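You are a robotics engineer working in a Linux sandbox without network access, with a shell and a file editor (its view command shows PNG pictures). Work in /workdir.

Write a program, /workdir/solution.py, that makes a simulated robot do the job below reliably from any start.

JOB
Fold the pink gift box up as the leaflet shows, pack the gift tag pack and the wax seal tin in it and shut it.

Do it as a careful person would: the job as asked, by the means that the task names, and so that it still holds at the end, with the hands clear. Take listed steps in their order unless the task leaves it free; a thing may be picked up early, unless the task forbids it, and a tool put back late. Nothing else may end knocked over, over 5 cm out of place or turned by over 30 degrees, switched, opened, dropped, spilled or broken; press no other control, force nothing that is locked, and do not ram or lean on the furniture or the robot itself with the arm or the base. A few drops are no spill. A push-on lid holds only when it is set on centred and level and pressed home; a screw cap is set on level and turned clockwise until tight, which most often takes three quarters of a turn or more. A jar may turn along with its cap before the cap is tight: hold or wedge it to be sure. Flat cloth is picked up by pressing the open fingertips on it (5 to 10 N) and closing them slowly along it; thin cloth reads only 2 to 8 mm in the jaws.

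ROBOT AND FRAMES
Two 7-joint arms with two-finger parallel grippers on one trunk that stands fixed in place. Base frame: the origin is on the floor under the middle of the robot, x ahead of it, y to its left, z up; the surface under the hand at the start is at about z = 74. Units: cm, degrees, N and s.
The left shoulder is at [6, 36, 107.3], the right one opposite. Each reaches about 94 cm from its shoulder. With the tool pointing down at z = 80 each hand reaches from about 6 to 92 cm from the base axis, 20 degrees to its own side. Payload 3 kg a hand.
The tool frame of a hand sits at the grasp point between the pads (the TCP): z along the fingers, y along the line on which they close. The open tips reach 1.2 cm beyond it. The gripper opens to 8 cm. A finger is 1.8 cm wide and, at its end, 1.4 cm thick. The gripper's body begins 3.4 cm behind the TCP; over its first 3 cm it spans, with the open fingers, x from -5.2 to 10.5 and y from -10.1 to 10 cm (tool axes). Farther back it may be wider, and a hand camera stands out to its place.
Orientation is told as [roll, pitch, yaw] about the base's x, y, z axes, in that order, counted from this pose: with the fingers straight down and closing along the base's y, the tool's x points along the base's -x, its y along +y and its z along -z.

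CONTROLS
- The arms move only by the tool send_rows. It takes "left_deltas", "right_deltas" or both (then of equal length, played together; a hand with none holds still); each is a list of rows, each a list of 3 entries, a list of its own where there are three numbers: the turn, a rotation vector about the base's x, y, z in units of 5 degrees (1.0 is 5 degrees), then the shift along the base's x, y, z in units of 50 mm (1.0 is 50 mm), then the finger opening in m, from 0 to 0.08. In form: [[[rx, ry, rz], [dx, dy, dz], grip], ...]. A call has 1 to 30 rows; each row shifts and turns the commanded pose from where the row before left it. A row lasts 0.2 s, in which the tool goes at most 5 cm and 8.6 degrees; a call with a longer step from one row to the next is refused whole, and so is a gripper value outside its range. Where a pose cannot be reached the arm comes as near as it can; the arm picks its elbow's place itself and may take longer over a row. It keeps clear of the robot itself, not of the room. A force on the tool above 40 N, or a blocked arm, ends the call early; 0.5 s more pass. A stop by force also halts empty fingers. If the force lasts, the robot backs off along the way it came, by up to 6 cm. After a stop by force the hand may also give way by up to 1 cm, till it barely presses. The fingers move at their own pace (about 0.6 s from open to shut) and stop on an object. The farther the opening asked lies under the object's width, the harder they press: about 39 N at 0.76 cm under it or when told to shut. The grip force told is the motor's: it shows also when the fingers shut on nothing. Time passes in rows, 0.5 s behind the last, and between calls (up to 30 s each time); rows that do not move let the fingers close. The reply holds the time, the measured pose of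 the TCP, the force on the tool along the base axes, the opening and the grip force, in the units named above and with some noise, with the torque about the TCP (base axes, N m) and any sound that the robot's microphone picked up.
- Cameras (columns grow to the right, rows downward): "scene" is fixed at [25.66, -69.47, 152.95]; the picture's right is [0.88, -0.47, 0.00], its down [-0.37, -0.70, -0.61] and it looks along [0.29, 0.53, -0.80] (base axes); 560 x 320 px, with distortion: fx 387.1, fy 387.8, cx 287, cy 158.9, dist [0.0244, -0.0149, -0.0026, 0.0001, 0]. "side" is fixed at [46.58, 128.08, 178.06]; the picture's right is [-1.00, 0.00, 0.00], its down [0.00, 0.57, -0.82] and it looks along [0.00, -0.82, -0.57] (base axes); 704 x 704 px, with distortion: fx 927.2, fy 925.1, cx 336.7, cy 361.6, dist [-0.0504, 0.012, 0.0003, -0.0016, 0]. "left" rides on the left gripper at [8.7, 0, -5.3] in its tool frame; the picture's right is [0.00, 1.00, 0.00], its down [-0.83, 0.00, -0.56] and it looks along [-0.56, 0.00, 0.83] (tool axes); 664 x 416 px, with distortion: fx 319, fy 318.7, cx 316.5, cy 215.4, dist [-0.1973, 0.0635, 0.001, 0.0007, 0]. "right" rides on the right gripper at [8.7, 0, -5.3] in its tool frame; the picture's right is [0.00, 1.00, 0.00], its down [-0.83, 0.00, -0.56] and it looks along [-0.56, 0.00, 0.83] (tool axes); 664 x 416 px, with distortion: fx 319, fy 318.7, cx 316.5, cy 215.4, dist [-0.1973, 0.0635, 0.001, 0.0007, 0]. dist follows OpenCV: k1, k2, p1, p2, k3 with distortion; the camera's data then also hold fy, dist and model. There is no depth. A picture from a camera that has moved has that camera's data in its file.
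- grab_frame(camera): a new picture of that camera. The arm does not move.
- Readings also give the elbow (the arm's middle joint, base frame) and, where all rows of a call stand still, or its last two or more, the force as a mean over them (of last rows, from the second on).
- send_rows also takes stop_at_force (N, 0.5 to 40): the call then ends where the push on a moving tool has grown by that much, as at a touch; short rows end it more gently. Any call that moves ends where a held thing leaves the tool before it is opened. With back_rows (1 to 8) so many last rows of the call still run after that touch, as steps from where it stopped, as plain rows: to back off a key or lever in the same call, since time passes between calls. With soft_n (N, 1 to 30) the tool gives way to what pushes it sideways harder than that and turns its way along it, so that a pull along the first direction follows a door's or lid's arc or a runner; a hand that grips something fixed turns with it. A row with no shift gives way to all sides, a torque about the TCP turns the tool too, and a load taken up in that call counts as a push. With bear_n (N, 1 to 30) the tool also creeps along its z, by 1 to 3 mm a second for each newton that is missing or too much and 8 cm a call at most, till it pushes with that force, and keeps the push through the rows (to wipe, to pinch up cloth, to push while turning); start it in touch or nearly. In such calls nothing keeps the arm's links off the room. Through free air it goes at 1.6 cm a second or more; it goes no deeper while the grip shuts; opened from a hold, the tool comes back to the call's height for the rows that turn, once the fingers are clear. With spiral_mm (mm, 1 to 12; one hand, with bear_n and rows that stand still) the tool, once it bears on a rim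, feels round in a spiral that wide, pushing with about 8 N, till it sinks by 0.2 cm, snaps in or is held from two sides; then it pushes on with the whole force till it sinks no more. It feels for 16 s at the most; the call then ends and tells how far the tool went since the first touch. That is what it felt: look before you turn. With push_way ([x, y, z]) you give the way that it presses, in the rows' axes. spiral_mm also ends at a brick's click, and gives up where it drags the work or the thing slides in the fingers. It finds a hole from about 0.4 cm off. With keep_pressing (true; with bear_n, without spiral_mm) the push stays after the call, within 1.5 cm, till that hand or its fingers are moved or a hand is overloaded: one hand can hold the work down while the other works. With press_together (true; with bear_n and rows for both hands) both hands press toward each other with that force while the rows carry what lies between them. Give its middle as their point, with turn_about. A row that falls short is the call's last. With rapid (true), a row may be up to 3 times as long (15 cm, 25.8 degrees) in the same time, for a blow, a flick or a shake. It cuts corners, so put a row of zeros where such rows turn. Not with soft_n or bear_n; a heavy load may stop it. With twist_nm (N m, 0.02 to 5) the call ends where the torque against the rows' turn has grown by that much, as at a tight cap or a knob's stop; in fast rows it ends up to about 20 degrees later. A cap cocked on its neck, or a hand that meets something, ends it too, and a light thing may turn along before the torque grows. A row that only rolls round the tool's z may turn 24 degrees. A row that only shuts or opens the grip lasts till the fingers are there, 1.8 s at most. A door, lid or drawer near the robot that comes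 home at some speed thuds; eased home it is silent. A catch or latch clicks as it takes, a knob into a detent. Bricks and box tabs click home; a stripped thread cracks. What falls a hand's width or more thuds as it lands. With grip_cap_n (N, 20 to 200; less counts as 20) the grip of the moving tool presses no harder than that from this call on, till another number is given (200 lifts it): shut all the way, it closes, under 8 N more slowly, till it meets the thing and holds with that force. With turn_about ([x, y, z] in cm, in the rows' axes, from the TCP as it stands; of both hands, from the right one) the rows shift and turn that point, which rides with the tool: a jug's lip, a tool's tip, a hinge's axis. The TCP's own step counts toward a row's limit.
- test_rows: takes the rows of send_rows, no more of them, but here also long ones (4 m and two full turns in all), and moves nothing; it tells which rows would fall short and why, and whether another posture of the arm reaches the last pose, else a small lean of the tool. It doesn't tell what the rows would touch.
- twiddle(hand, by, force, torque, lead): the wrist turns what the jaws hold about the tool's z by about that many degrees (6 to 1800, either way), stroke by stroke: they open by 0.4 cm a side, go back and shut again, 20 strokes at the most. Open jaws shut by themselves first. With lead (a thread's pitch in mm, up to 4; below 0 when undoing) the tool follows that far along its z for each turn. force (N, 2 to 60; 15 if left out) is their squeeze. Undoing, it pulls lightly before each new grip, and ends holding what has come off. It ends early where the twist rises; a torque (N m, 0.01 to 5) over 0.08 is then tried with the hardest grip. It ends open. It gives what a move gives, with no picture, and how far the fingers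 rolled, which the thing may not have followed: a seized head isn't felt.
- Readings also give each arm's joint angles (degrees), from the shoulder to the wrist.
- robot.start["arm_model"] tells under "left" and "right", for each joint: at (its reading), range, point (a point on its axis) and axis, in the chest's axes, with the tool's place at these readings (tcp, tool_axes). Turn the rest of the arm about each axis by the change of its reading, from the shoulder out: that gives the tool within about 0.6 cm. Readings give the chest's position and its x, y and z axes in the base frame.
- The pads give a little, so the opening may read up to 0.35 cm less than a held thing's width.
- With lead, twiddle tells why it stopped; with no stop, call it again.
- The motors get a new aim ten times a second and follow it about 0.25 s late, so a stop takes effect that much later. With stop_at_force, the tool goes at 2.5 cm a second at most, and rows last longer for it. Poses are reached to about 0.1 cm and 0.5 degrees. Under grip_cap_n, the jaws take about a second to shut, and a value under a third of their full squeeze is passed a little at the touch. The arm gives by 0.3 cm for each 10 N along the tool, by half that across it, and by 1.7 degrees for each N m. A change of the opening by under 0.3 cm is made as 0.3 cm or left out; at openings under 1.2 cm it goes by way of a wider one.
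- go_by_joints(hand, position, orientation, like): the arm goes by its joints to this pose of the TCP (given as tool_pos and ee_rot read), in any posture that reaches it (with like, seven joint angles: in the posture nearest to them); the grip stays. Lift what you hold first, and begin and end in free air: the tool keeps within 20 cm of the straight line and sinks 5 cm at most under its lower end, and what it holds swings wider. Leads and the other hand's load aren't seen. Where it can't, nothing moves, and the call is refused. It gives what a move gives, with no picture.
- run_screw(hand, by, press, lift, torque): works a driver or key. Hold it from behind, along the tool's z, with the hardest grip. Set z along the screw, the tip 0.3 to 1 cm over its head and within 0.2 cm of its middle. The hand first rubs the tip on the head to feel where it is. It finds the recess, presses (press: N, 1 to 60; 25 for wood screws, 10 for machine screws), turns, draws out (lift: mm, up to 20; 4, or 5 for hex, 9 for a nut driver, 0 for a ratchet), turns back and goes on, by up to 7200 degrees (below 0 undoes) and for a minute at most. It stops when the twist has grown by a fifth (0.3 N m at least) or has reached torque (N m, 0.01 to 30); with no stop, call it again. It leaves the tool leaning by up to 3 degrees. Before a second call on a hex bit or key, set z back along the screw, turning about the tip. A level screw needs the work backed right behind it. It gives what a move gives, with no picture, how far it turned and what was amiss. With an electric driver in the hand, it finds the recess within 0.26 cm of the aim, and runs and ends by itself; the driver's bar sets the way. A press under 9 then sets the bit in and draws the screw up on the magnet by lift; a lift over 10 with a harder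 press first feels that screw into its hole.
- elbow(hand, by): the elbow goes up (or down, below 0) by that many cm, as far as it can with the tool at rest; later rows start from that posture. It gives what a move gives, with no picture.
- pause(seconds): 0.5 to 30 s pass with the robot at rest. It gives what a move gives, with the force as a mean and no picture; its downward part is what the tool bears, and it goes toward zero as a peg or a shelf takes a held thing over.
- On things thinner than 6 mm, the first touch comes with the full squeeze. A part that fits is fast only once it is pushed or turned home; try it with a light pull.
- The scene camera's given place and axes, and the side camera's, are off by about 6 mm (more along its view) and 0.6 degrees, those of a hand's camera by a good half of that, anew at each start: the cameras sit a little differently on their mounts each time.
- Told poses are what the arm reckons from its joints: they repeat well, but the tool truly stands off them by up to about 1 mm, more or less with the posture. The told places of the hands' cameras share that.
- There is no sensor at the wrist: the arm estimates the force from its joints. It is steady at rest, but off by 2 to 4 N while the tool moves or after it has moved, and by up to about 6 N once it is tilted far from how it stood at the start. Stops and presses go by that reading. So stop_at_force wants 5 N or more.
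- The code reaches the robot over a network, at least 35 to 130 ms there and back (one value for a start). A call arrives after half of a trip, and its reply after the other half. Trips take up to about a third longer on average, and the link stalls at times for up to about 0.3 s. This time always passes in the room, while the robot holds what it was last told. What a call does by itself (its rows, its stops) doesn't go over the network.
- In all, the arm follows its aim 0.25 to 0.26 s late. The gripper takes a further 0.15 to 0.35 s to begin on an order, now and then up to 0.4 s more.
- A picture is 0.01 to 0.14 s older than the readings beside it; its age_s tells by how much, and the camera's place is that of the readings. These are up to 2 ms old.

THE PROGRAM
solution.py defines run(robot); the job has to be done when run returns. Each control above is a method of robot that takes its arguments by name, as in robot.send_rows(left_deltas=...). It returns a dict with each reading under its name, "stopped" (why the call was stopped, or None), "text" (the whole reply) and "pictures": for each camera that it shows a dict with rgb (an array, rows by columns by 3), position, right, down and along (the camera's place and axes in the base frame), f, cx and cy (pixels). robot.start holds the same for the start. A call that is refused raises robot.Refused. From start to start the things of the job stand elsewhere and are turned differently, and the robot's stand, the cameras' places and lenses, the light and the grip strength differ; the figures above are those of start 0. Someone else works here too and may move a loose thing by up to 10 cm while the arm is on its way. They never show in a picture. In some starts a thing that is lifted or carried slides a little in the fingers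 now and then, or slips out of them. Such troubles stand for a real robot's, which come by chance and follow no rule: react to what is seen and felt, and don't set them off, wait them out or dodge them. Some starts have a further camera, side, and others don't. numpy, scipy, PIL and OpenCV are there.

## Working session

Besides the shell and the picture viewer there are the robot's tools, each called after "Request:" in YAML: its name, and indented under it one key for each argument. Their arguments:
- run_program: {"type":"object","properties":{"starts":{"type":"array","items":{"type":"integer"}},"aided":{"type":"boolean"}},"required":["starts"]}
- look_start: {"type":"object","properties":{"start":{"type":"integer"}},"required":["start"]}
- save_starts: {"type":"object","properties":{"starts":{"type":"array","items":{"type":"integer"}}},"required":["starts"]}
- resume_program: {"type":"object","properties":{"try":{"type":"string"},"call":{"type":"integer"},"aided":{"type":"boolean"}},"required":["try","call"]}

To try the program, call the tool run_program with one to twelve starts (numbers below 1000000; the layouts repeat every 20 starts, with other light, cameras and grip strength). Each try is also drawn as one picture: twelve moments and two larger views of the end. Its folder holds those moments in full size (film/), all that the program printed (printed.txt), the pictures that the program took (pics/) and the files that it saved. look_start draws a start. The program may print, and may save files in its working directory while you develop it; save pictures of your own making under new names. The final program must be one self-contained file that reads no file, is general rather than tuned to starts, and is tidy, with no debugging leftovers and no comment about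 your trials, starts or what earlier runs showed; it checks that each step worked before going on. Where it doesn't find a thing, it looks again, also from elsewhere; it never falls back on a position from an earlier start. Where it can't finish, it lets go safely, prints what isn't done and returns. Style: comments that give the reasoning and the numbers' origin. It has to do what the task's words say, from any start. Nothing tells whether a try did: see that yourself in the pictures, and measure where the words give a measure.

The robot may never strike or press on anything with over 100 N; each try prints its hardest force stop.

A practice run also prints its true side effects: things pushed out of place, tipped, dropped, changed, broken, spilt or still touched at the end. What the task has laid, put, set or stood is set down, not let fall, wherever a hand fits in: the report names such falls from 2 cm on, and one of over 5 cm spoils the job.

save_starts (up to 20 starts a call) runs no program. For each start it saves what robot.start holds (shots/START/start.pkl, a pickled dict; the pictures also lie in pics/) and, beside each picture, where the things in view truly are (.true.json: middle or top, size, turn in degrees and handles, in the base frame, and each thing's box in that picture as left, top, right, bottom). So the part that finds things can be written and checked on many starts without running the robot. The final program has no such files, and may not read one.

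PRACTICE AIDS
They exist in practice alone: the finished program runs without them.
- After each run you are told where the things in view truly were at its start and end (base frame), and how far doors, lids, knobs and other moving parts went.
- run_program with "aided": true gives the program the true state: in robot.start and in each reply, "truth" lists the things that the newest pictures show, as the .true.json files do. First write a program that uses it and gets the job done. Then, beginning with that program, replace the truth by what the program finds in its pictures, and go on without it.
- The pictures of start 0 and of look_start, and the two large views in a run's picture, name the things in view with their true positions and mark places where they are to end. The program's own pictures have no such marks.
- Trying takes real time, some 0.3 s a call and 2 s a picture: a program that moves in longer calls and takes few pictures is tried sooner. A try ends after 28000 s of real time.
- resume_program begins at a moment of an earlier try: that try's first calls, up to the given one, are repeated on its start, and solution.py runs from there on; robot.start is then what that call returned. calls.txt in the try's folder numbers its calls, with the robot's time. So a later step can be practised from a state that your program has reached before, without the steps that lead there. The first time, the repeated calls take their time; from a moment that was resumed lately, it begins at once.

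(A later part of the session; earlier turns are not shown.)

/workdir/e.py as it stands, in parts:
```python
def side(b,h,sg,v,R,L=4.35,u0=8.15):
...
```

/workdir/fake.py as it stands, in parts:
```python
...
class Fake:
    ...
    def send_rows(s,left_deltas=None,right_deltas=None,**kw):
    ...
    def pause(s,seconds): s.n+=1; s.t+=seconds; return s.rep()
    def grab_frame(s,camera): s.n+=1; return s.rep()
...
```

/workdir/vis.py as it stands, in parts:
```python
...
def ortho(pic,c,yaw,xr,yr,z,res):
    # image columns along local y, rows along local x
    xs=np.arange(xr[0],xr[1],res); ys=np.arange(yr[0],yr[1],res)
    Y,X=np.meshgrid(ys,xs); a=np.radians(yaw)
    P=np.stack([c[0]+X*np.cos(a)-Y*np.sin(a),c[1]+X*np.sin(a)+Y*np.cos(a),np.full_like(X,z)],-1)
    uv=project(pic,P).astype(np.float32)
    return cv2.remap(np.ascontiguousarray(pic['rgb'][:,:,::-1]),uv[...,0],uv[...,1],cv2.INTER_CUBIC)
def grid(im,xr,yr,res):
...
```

```bash
cd /workdir; mkdir -p old && cp -r src old/src1 && rm src/*.py
cat > src/a_rig.py <<'E'
"""Folds the pink gift box from its flat blank, packs the tag pack and the wax seal tin, and shuts it.

Units are cm, degrees and N. The box's own frame has its origin under the middle of the box floor, u across the box,
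v towards its front wall and h up from the table. The blank is brought to lie with its front towards the robot's
left, so the left hand works the front and the right hand the back. One hand always holds the card while the other
folds it. Card springs back by about two fifths of a bend, so each crease is bent well past its final angle.
After each step a hand camera looks at the box, and a jointed model is fitted to its outline. That gives both the
box's place for the next step and the angles that tell whether the last one worked.
"""
from collections import namedtuple

import cv2
import numpy as np
from scipy import ndimage, optimize
from scipy.spatial.transform import Rotation


def vec(*values):
    return np.array(values, float)


def sin(degrees):
    return np.sin(np.radians(degrees))


def cos(degrees):
    return np.cos(np.radians(degrees))


def turn(axis, degrees):
    return Rotation.from_euler(axis, degrees, degrees=True).as_matrix()


def spin(axis, degrees):
    return Rotation.from_rotvec(degrees * np.asarray(axis, float), degrees=True).as_matrix()


def wrap(degrees, period=360):
    return (degrees + period / 2) % period - period / 2


# ----------------------------------------------------------------------------------------------------- the robot

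HANDS = FRONT, BACK = "left", "right"
TABLE = 74.0
UP = vec(0, 0, 1)
DOWN = np.diag([-1.0, 1.0, -1.0])    # tool axes with the fingers down, closing along y (or v)
TO_FRONT = turn("z", -90) @ DOWN     # closing along u, the hand's camera towards the box's front
TO_BACK = turn("z", 90) @ DOWN       # closing along u, the camera towards its back
TIP, FINGER, HALF_PAD = 1.25, 1.35, 0.9   # a fingertip's reach beyond the TCP, its thickness and half its width

Pose = namedtuple("Pose", "pos rot grip", defaults=(None, None, None))   # None: as it is


class Hitch(Exception):
    """A move was stopped or did not feel right. The step is looked at and tried again."""


class GiveUp(Exception):
    """A step could not be done."""


class Rig:
    """Turns absolute poses into the robot's relative rows, and so keeps track of what each hand was last told."""

    def __init__(self, robot):
        self.robot, self.reply = robot, robot.start
        self.told = {hand: self.measured(hand) for hand in HANDS}

    def measured(self, hand):
        rot = Rotation.from_euler("xyz", self.reply[hand + "_ee_rot"], degrees=True).as_matrix() @ DOWN
        return Pose(vec(*self.reply[hand + "_tool_pos"]), rot, np.clip(self.reply[hand + "_opening"], 0, 8))

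    def force(self, hand):
        return vec(*self.reply[hand + "_contact_force"])

    def resync(self, hand):
        self.told[hand] = self.measured(hand)._replace(grip=self.told[hand].grip)

    def play(self, paths, step=4.8, **options):
        """Runs each hand through its poses, the hands in step. Returns False if a touch ended it, as was asked."""
        rows = {hand: [] for hand in paths}
        for k in range(max(map(len, paths.values()))):
            legs = {}
            for hand, path in paths.items():
                old = self.told[hand]
                new = Pose(*(o if n is None else n for o, n in zip(old, path[min(k, len(path) - 1)])))
                legs[hand] = Rotation.from_matrix(new.rot @ old.rot.T).as_rotvec(degrees=True), new.pos - old.pos
                self.told[hand] = new
            # A row may turn 8.6 degrees and shift 5 cm; its units are 5 degrees, 5 cm and metres.
            n = int(np.ceil(max(max(np.linalg.norm(r) / 8.4, np.linalg.norm(d) / step, 1) for r, d in legs.values())))
            for hand, (r, d) in legs.items():
                rows[hand] += [[(r / n / 5).tolist(), (d / n / 5).tolist(), float(self.told[hand].grip) / 100]] * n
        for first in range(0, max(map(len, rows.values())), 30):
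            self.reply = self.robot.send_rows(**{h + "_deltas": r[first:first + 30] for h, r in rows.items()}, **options)
            if self.reply["stopped"]:
                for hand in paths:
                    self.resync(hand)
                if "stop_at_force" in options:
                    return False
                raise Hitch(self.reply["stopped"])
        return True

    def move(self, hand, *path, **options):
        return self.play({hand: path}, **options)

    def shift(self, hand, by, **options):
        return self.move(hand, Pose(self.told[hand].pos + by), **options)

    def grip(self, hand, opening, **options):
        self.move(hand, Pose(grip=opening), **options)

    def travel(self, paths):
        """A move that ends in free air. Pressing leaves the robot's own aim about 1 cm under the hand, and a stop
        leaves it unknown; in free air the hand is at its aim, so here the difference shows and is taken out."""
        self.play(paths)
        aims = {hand: [self.told[hand]] for hand in paths
                if np.linalg.norm(self.measured(hand).pos - self.told[hand].pos) > 0.2}
        for hand in aims:
            self.resync(hand)
        if aims:
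            self.play(aims)

    def rise(self, heights):
        """Takes hands straight up until the fingertips are at least so high over the table."""
        self.travel({hand: [Pose(vec(*self.told[hand].pos[:2], max(self.told[hand].pos[2], TABLE + TIP + height)))]
                     for hand, height in heights.items()})

    def wait(self, seconds):
        self.reply = self.robot.pause(seconds=seconds)

    def picture(self, camera):
        return self.robot.grab_frame(camera=camera)["pictures"][camera]


class Frame:
    """A frame on the table. A mirrored one has v reversed, for the same work with the hands' parts swapped."""

    def __init__(self, x=0.0, y=0.0, yaw=0.0, mirrored=False):
        self.x, self.y, self.yaw, self.origin = x, y, yaw, vec(x, y, TABLE)
        self.flip = np.diag([1.0, -1.0 if mirrored else 1.0, 1.0])
        self.axes = turn("z", yaw) @ self.flip
        self.front, self.back = (BACK, FRONT) if mirrored else (FRONT, BACK)

    def world(self, point):
        return self.origin + np.asarray(point, float) @ self.axes.T

    def local(self, point):
        return (point - self.origin) @ self.axes

    def pose(self, point, rot, grip=None, at=(0, 0, TIP)):
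        """The pose that puts the tool's point `at` (between the fingertips if not given) on a point of this frame."""
        return Pose(self.world(vec(*point) - rot @ at), self.axes @ rot @ self.flip, grip)


E
cat > src/d_fold.py <<'E'
# ------------------------------------------------------------------------------------------------------- folding

def lean(degrees, rot=DOWN):
    """Leans a hand's wrist towards the box's back (or, below zero, towards its front)."""
    return turn("x", degrees) @ rot


def way(angle):
    """The direction from the box's back over its top to its front, in which the back wall and the lid swing."""
    return vec(0, -cos(angle), sin(angle))


def press(rig, box, hand, point, rot, opening, force, at=(0, 0, TIP)):
    """Presses fingertips on a point of the card and keeps the push while the other hand works."""
    rig.move(hand, *[box.pose(vec(*point) + over * UP, rot, opening, at) for over in (1.8, 0.9, 0.5)])
    rig.move(hand, *[Pose()] * 5, bear_n=force, keep_pressing=True, push_way=[0, 0, -1])
    rig.resync(hand)
    tip = box.local(rig.told[hand].pos + rig.told[hand].rot @ at)
    if abs(tip[2] - point[2]) > 0.6:
        raise Hitch("the holding hand did not meet the card where it should be")


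def hold_flat(rig, box, hand, u, v, opening):
    """Pins a flat panel. 27 N gives about 13 N of friction; the lean keeps the two wrists apart."""
    rot = lean(-7, TO_FRONT) if hand == box.front else lean(7, TO_BACK)
    rig.travel({hand: [box.pose((u, v, 6.5), rot, opening)]})
    press(rig, box, hand, (u, v, CARD), rot, opening, 27)


class Flap:
    """A flap that lies flat, and the poses of the shut fingers that fold it. They work with the outer face of a
    fingertip, the only flat side it has; places are given for the lower edge of that face."""

    def __init__(self, box, hinge, out, length, rot):
        self.box, self.hinge, self.out, self.length, self.rot = box, vec(*hinge, 0), vec(*out, 0), length, rot
        self.corner = vec(0, 0, TIP) - FINGER * np.round(self.out @ rot)

    def at(self, out, height, tilt=0):
        rot = spin(np.cross(UP, self.out), tilt) @ self.rot
        return self.box.pose(self.hinge + out * self.out + height * UP, rot, 0, self.corner)

    def edge(self, angle, push, below=0.0, tilt=0):
        """Against the free edge of the flap at this angle, pushed in by `push`."""
        return self.at(self.length * cos(angle) + CARD / 2 * sin(angle) - push,
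                       max(0, self.length * sin(angle) - below), tilt)

    def face(self, angle, radius, tilt=0):
        """Against the underside of the flap at this angle."""
        return self.at(radius * cos(angle) + CARD / 2 * sin(angle),
                       radius * sin(angle) + CARD / 2 * (1 - cos(angle)), tilt)


def feel_edge(rig, hand, flap):
    """Finds the flap's edge by touch and moves `flap` there. False if the finger went under it instead."""
    on, beyond = flap.length - 1.8, flap.length + 0.7
    # The card's top gives the height: the fingertip has to pass the table by a hair to meet a 3 mm edge.
    rig.move(hand, *[flap.at(on, height) for height in (2, 1, 0.6, 0.4, 0.25, 0.1, -0.05)])
    low = rig.measured(hand).pos[2] - TABLE - TIP - 0.18
    start = flap.at(beyond, low)
    rig.move(hand, flap.at(on, 1.2), flap.at(beyond + 0.3, 1.2), flap.at(beyond + 0.3, low + 0.3),
             flap.at(beyond, low + 0.15), start)
    miss = start.pos[2] - rig.measured(hand).pos[2]
    if abs(miss) > 0.04:
        rig.shift(hand, miss * UP)
    out = flap.box.axes @ flap.out
    # The force estimate jumps as the arm starts, so only a stop that a second try cannot pass is the edge.
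    for attempt in range(5):
        gone = (start.pos - rig.measured(hand).pos) @ out
        if rig.shift(hand, (gone - 1.7) * out, stop_at_force=7, step=0.1):
            return False
        if attempt and (start.pos - rig.measured(hand).pos) @ out - gone < 0.15:
            break
    off = (rig.told[hand].pos - flap.edge(0, 0).pos) @ out + 0.08    # the stop comes 0.8 mm after the touch
    flap.hinge = flap.hinge + off * flap.out + low * UP
    return True


def raise_edge(rig, hand, flap, last):
    """No finger fits under flat card, so its edge is lifted by friction: pushed towards the crease, then along its
    arc. It then rests high enough for a fingertip. The arms give about 1 cm for 22 N, so 0.6 cm is 13 N."""
    level = flap.hinge[2]
    for push in (0.6, 0.7, 0.8):
        flap.hinge[2] = level
        if not feel_edge(rig, hand, flap):
            return
        angles = [a for a in (1, 3, 6, 10, 15, 20, 25, 30, 35, 40) if a <= last]
        rig.move(hand, *[flap.edge(0, share * push) for share in (0.6, 0.9, 0.9)], *[flap.edge(a, push) for a in angles])
        # An edge that came along still pushes back; one that slipped off does not.
        if rig.force(hand) @ flap.box.axes @ flap.out > 4:
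            return
    raise Hitch("the flap's edge does not come up")


def fold_over(rig, hand, flap, angle, last, tilt=0):
    """Bends a flap that stands at `angle` over to `last`, lets the crease set and backs off along the same arc."""
    length = flap.length
    rig.travel({hand: [flap.at(length - 1.8 if angle < 10 else length + 0.85, 6.5)]})
    if angle < 10:
        raise_edge(rig, hand, flap, 35)

    def tilted(a):
        return tilt * np.clip((a - 35) / 55, 0, 1)

    rig.move(hand, *[flap.at(length + 0.85, height) for height in (2.5, 1, 0.4)],
             *[flap.edge(a, 0.15, 0.75, tilted(a)) for a in range(13, 91, 11)],
             *[flap.face(a, length - 1.1, tilted(a)) for a in (*range(100, last - 3, 12), last)])
    rig.wait(3)
    rig.move(hand, *[flap.face(a, length - 0.95, tilted(a)) for a in (145, 120, 90) if a < last],
             flap.at(2.3, length - 1), flap.at(2.3, 6.5))


def fold_side(rig, box, s, angle):
    """Bent to 164 degrees a side wall comes to rest about upright."""
    rig.travel({box.front: [box.pose((-2.2 * s, 4, 8), lean(-7, TO_FRONT), 7)],
                box.back: [box.pose((12 * s, -8, 8), TO_BACK, 0)]})
    hold_flat(rig, box, box.front, -2.2 * s, 4, 7)
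    fold_over(rig, box.back, Flap(box, (HALF_U * s, -6.2), (s, 0), WALL, TO_BACK), angle, 164)


def pinch_side(rig, box, hand, s, v, rot, outwards=0):
    """Takes a standing side wall between the fingers. Returns the pose on it, as a function of the box's frame."""
    rot = turn("y", s * outwards) @ rot

    def on_wall(frame, height=2.2, grip=None):
        return frame.pose((s * (HALF_U + height * sin(outwards)), v, height), rot, grip)

    rig.travel({hand: [on_wall(box, 6.5, 3.5)]})
    rig.move(hand, on_wall(box), step=1.5)
    rig.grip(hand, 0, grip_cap_n=60)
    return on_wall


def release(rig, hand):
    rig.grip(hand, 3.5)
    rig.rise({hand: 6.5})


def fold_ear(rig, box, hand, s, end):
    """Swings the ear at the front (end 1) or back (end -1) of side s round until it almost lies on that side. The
    outer finger pushes it; then the jaws close on ear and side together, so the side takes no load."""
    rot = TO_FRONT if end > 0 else TO_BACK
    side_u, opening, radius, low = HALF_U + 0.1, 4.5, 3.6, 1.5

    def at(angle, height=low, gap=0.0):
        stand_off = CARD / 2 + gap + FINGER / 2 * abs(cos(angle)) + HALF_PAD * abs(sin(angle))
        u = side_u - radius * sin(angle) + stand_off * cos(angle) + FINGER / 2 + opening / 2
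        v = EAR_V + radius * cos(angle) + stand_off * sin(angle)
        return box.pose((s * u, end * v, height), rot, opening)

    rig.travel({hand: [at(-35, 6.5, 1.0)]})
    rig.move(hand, at(-35, low, 1.0), *[at(a) for a in range(-30, 151, 15)],
             box.pose((s * (side_u - 0.65), end * 5.0, low), rot))
    rig.grip(hand, 1.8)
    rig.wait(2)
    rig.grip(hand, opening)
    rig.move(hand, at(150), at(120), at(90), at(75), at(75, 6.5))


def leading(box, v, height, opening, tilt):
    """The front hand, placed by the outer edge of the fingertip that is nearer to the box's back."""
    return box.pose((1.2, v, height), lean(-tilt), opening, (0, -opening / 2 - FINGER, TIP))


def trailing(box, v, height, opening, tilt):
    """The front hand, placed by the inner edge of its other fingertip."""
    return box.pose((1.2, v, height), lean(-tilt), opening, (0, opening / 2, TIP))


def lift_front(rig, box, angle):
    """Swings the front wall, with wall top and inner wall as one strip, upright. It comes to rest half way."""
    rig.travel({FRONT: [box.pose((1.2, 19, 9), DOWN, 0)], BACK: [box.pose((0, -6, 8), lean(7, TO_BACK), 7)]})
    hold_flat(rig, box, BACK, 0, -4.7, 7)
    flap = Flap(box, (1.2, HALF_V), (0, 1), 9.05, DOWN)
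    if angle < 4:
        rig.move(FRONT, flap.at(flap.length - 1.8, 6))
        raise_edge(rig, FRONT, flap, 40)

    def polar(a, radius, tilt):
        """The fingertip reaches 1 cm under the strip's end."""
        return leading(box, flap.hinge[1] + radius * cos(a) - sin(tilt), radius * sin(a) - cos(tilt), 0, tilt)

    rig.move(FRONT, leading(box, 17.5, 4, 0, 0), leading(box, 17.5, 1, 0, 0), leading(box, 17.3, 0.25, 0, 0),
             polar(8, 8.85, 0), polar(13, 8.75, 3), *[polar(a, 8.75, min(22, a / 2.5)) for a in range(20, 101, 10)])
    rig.wait(1)
    rig.move(FRONT, polar(75, 9.5, 12), polar(55, 11, 20))


def crease_inner_wall(rig, box, angles):
    """Holds the inner wall and bends it by 100 degrees while the front wall goes down again. Unbent, the strip
    would fold at whichever of its three creases gave first."""
    def held(wall, top, inner, grip=None, radius=2.1):
        tip = (vec(0, HALF_V, CARD / 2) + WALL * way(180 - wall) + WALL_TOP * way(180 - wall - top)
               + radius * way(180 - wall - top - inner))
        return box.pose(tip, lean(wall + top + inner - 90), grip)

    start, end = vec(*angles) + (3, 2, 3), vec(3, 14, 103)
    rig.travel({FRONT: [box.pose((0, 17, 13), DOWN, 4), held(*start, 4, 6.5)]})
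    rig.move(FRONT, held(*start, 4, 4.5), held(*start))
    rig.grip(FRONT, 0, grip_cap_n=200)
    rig.move(FRONT, *[held(*between) for between in np.linspace(start, end, 13)[1:]])
    rig.wait(2.5)
    rig.move(FRONT, held(20, 8, 65))
    rig.grip(FRONT, 4.2)
    rig.move(FRONT, held(20, 8, 65, radius=7))


def roll_front(rig, box):
    """Pushes the front wall up, rolls the inner wall over the ears and presses its tabs into the floor's slots."""
    rig.travel({FRONT: [leading(box, 17, 9, 4.2, 0)], BACK: [box.pose((-3.6, -6, 8), lean(7, TO_BACK), 3.6)]})
    hold_flat(rig, box, BACK, -3.6, -4.7, 3.6)
    # One finger leads the inner wall over the top. The other then backs the front wall while the jaws close.
    over = (13, 4), (11.5, 4.7), (10, 5.5), (8.2, 6.1), (6.4, 6.2), (4.8, 5.8), (3.7, 5.1)
    rig.move(FRONT, leading(box, 16, 4, 4.2, 0), *[leading(box, *p, 4.2, 12) for p in over], step=1.2)
    for p in ((8.6, 3.4, 3.9, 12), (8.4, 2.7, 3.7, 12), (8.1, 2.0, 3.1, 10), (7.9, 1.7, 2.1, 8), (7.8, 1.8, 1.3, 8),
              (7.8, 1.8, 0.5, 4), (7.8, 1.3, 0.5, 2)):
        rig.move(FRONT, trailing(box, *p), trailing(box, *p))
    # Jaws at 0.95 cm, the three layers' thickness, set the tabs over the slots. Tilted by 17 degrees, the hand's
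    # palm meets the wall top before the fingertips meet the floor.
    rig.grip(FRONT, 1.6)
    rig.move(FRONT, box.pose((0.2, 7.35, 1.2), turn("y", 17) @ DOWN))
    rig.grip(FRONT, 0.95)
    rig.wait(0.5)
    for height in (0.9, 0.6, 0.3, 0.0, -0.15):
        rig.move(FRONT, box.pose((0.2, 7.35, height), turn("y", 17) @ DOWN))
        if rig.reply["text"].count("click") > 1 or rig.force(FRONT)[2] > 31:
            break
    rig.grip(FRONT, 3)


def on_lid(wall, lid, radius, behind=0.0):
    """A point of the lid, `radius` from its crease, with the back wall and the lid at these angles."""
    return (vec(0, -HALF_V, CARD / 2) + BACK_WALL * way(wall) + radius * way(wall + lid)
            + behind * way(wall + lid - 90))


def hold_rim(rig, box):
    """Pins the box by the top of its front wall, leaning well out of the way of the lid's flap."""
    rot, at = lean(-40, TO_FRONT), (0.3, 0, TIP)
    rig.travel({FRONT: [box.pose((0, 7.8, 8), rot, 0, at)]})
    press(rig, box, FRONT, (0, 7.8, RIM), rot, 0, 18, at)


def raise_back(rig, box, flap):
    """Lifts the lid by its flap until the back wall stands. Both come to rest leaning back, clear of the opening."""
    def held(wall, lid, bend, grip=None, radius=1.7):
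        return box.pose(on_lid(wall, lid, LID) + radius * way(wall + lid + bend), lean(90 - wall - lid - bend), grip)

    down, up, rest = vec(0, 0, flap), vec(78, 22, 42), vec(42, 12, flap)
    rig.travel({BACK: [box.pose((0, -30, 9), DOWN, 3.5), held(*down, 3.5, 6)]})
    hold_rim(rig, box)
    rig.move(BACK, held(*down))
    rig.grip(BACK, 0, grip_cap_n=200)
    rig.move(BACK, *[held(*between) for between in np.linspace(down, up, 13)[1:]])
    rig.wait(2.5)
    rig.move(BACK, *[held(*between) for between in np.linspace(up, rest, 6)[1:]])
    rig.grip(BACK, 4)
    rig.move(BACK, held(*rest, radius=5.5), box.pose((0, -30, 20), DOWN))


def shut_lid(rig, box):
    """The back hand pushes the lid up and over from behind; the front hand tucks the flap in behind the front wall."""
    def pusher(wall, lid, radius, back=38):
        return box.pose(on_lid(wall, lid, radius, CARD / 2), lean(back, TO_BACK), 0, (-HALF_PAD, 0, TIP))

    def tucker(v, height, tilt=20):
        return box.pose((0, v, height), lean(-tilt, TO_FRONT), 0, (-HALF_PAD, 0, TIP))

    rig.travel({BACK: [box.pose((0, -31, 16), lean(20, TO_BACK), 0), box.pose((0, -27, 7), lean(38, TO_BACK))]})
    hold_rim(rig, box)
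    # The fingertip slides outwards on the lid as it goes: its drag brings the back wall up before the lid bends.
    arc = ((15, 2, 9.3), (28, 4, 9.3), (40, 6, 9.3), (50, 8, 9.4), (60, 10, 9.5), (70, 12, 9.6), (80, 15, 9.8),
           (90, 20, 10), (90, 30, 10.2), (90, 40, 10.4), (90, 50, 10.5), (90, 58, 10.6), (90, 64, 10.7))
    rig.move(BACK, *[pusher(*p) for p in arc], step=1.2)
    rig.travel({FRONT: [Pose(rig.told[FRONT].pos + box.axes @ (0, 0.8, 1.8)), tucker(10, 5.8, 30)]})
    rig.move(BACK, pusher(90, 69, 10.7, 35))
    rig.move(FRONT, tucker(8.6, 5.6), tucker(7.5, 5.4), tucker(5.9, 5.3), step=0.5)
    # At 78 degrees the flap's end is 0.7 cm under the rim, and the front hand can leave.
    rig.move(BACK, pusher(90, 78, 10.7, 32), step=0.5)
    if rig.force(BACK)[2] > 14:
        raise Hitch("the lid is caught on the rim")
    rig.move(FRONT, tucker(9, 5.6), tucker(16, 10))
    rig.move(BACK, pusher(90, 82, 10.7, 10), pusher(90, 86, 10.7, 10), pusher(90, 89.5, 10.7, 10), step=0.5)
    rig.wait(3)


E
python - <<'E'
import pickle,cv2,numpy as np,vis,json
st=pickle.load(open('shots/4/start.pkl','rb')); print(st['pictures']['right'].keys(), [k for k in st])
T=json.load(open('shots/4/pics/000_side.true.json'))['things']; print(T[0]); print([t for t in T if 'tag' in t['name'] or 'lid flap' in t['name']])
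E
ls runs/00[2-4]*/ | head -40
```

```text
dict_keys(['position', 'right', 'down', 'along', 'f', 'cx', 'cy', 'fy', 'dist', 'model', 'age_s', 'rgb']) ['stopped', 'text', 'time_s', 'left_tool_pos', 'left_ee_rot', 'left_contact_force', 'left_moment', 'left_opening', 'left_grasp_force', 'left_joint angles', 'left_elbow', 'right_tool_pos', 'right_ee_rot', 'right_contact_force', 'right_moment', 'right_opening', 'right_grasp_force', 'right_joint angles', 'right_elbow', 'chest position', 'chest axes', 'pictures', 'arm_model']
{'name': 'pink gift box', 'centre': [47.8, -7.8, 74.1], 'size': [16.3, 15.3, 0.3], 'yaw': -180.0, 'tilt': 0, 'foot_top_z': [74.0, 74.3], 'box': [216, 334, 347, 448]}
[{'name': 'gift tag pack', 'centre': [37.2, 15.1, 74.8], 'size': [5.2, 9.0, 1.7], 'yaw': -24.0, 'tilt': 0, 'foot_top_z': [74.0, 75.7], 'box': [331, 272, 385, 305]}, {'name': 'pink gift box lid flap', 'centre': [48.0, -35.8, 74.1], 'handles': [[48.0, -36.7, 74.1]], 'moves': 'turns', 'axis': [-1.0, -0.01, 0.0], 'pivot': [48.0, -34.0, 74.1], 'now': 0.0, 'shut_open': [90.0, 0.0], 'box': [96, 434, 152, 514]}]
runs/002_start4/:
calls.txt
film
film.png
leaf0.pkl
leaf0.png
pics
printed.txt
solution.py
top0.pkl
top0.png
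top1.pkl
top1.png
top2.pkl
top2.png
top3.pkl
top3.png
top4.pkl
top4.png
top5.pkl
top5.png
top6.pkl
top6.png

runs/003_start4/:
a0.pkl
a0.png
a0_st.pkl
a1.pkl
a1.png
a1_st.pkl
a2.pkl
a2.png
a2_st.pkl
a3.pkl
a3.png
a3_st.pkl
a4.pkl
a4.png
a4_st.pkl
```

```bash
cd /workdir; python - <<'E'
import pickle,cv2,numpy as np,vis
for i in range(7):
    p=pickle.load(open(f'runs/002_start4/top{i}.pkl','rb')); print(i,np.round(p['position'],1),np.round(p['along'],2))
p=pickle.load(open('runs/002_start4/top0.pkl','rb'))
xr,yr,res=(-14,14),(-32,19),.04
im=vis.ortho(p,(47.8,-7.8),0,xr,yr,74.3,res); cv2.imwrite('tmp/o.png',vis.grid(im,xr,yr,res))
E
```

```text
0 [ 47.7 -14.1 112. ] [ 0.01  0.   -1.  ]
1 [47.7  2.  94.2] [-0. -0. -1.]
2 [ 47.7 -14.1  94.1] [ 0.  0. -1.]
3 [ 47.7 -29.   94.1] [ 0.01 -0.01 -1.  ]
4 [55.9  0.1 87. ] [-0.  0. -1.]
5 [ 56.  -16.1  87. ] [ 0.  0. -1.]
6 [ 55.8 -31.2  87. ] [ 0.01 -0.   -1.  ]
```

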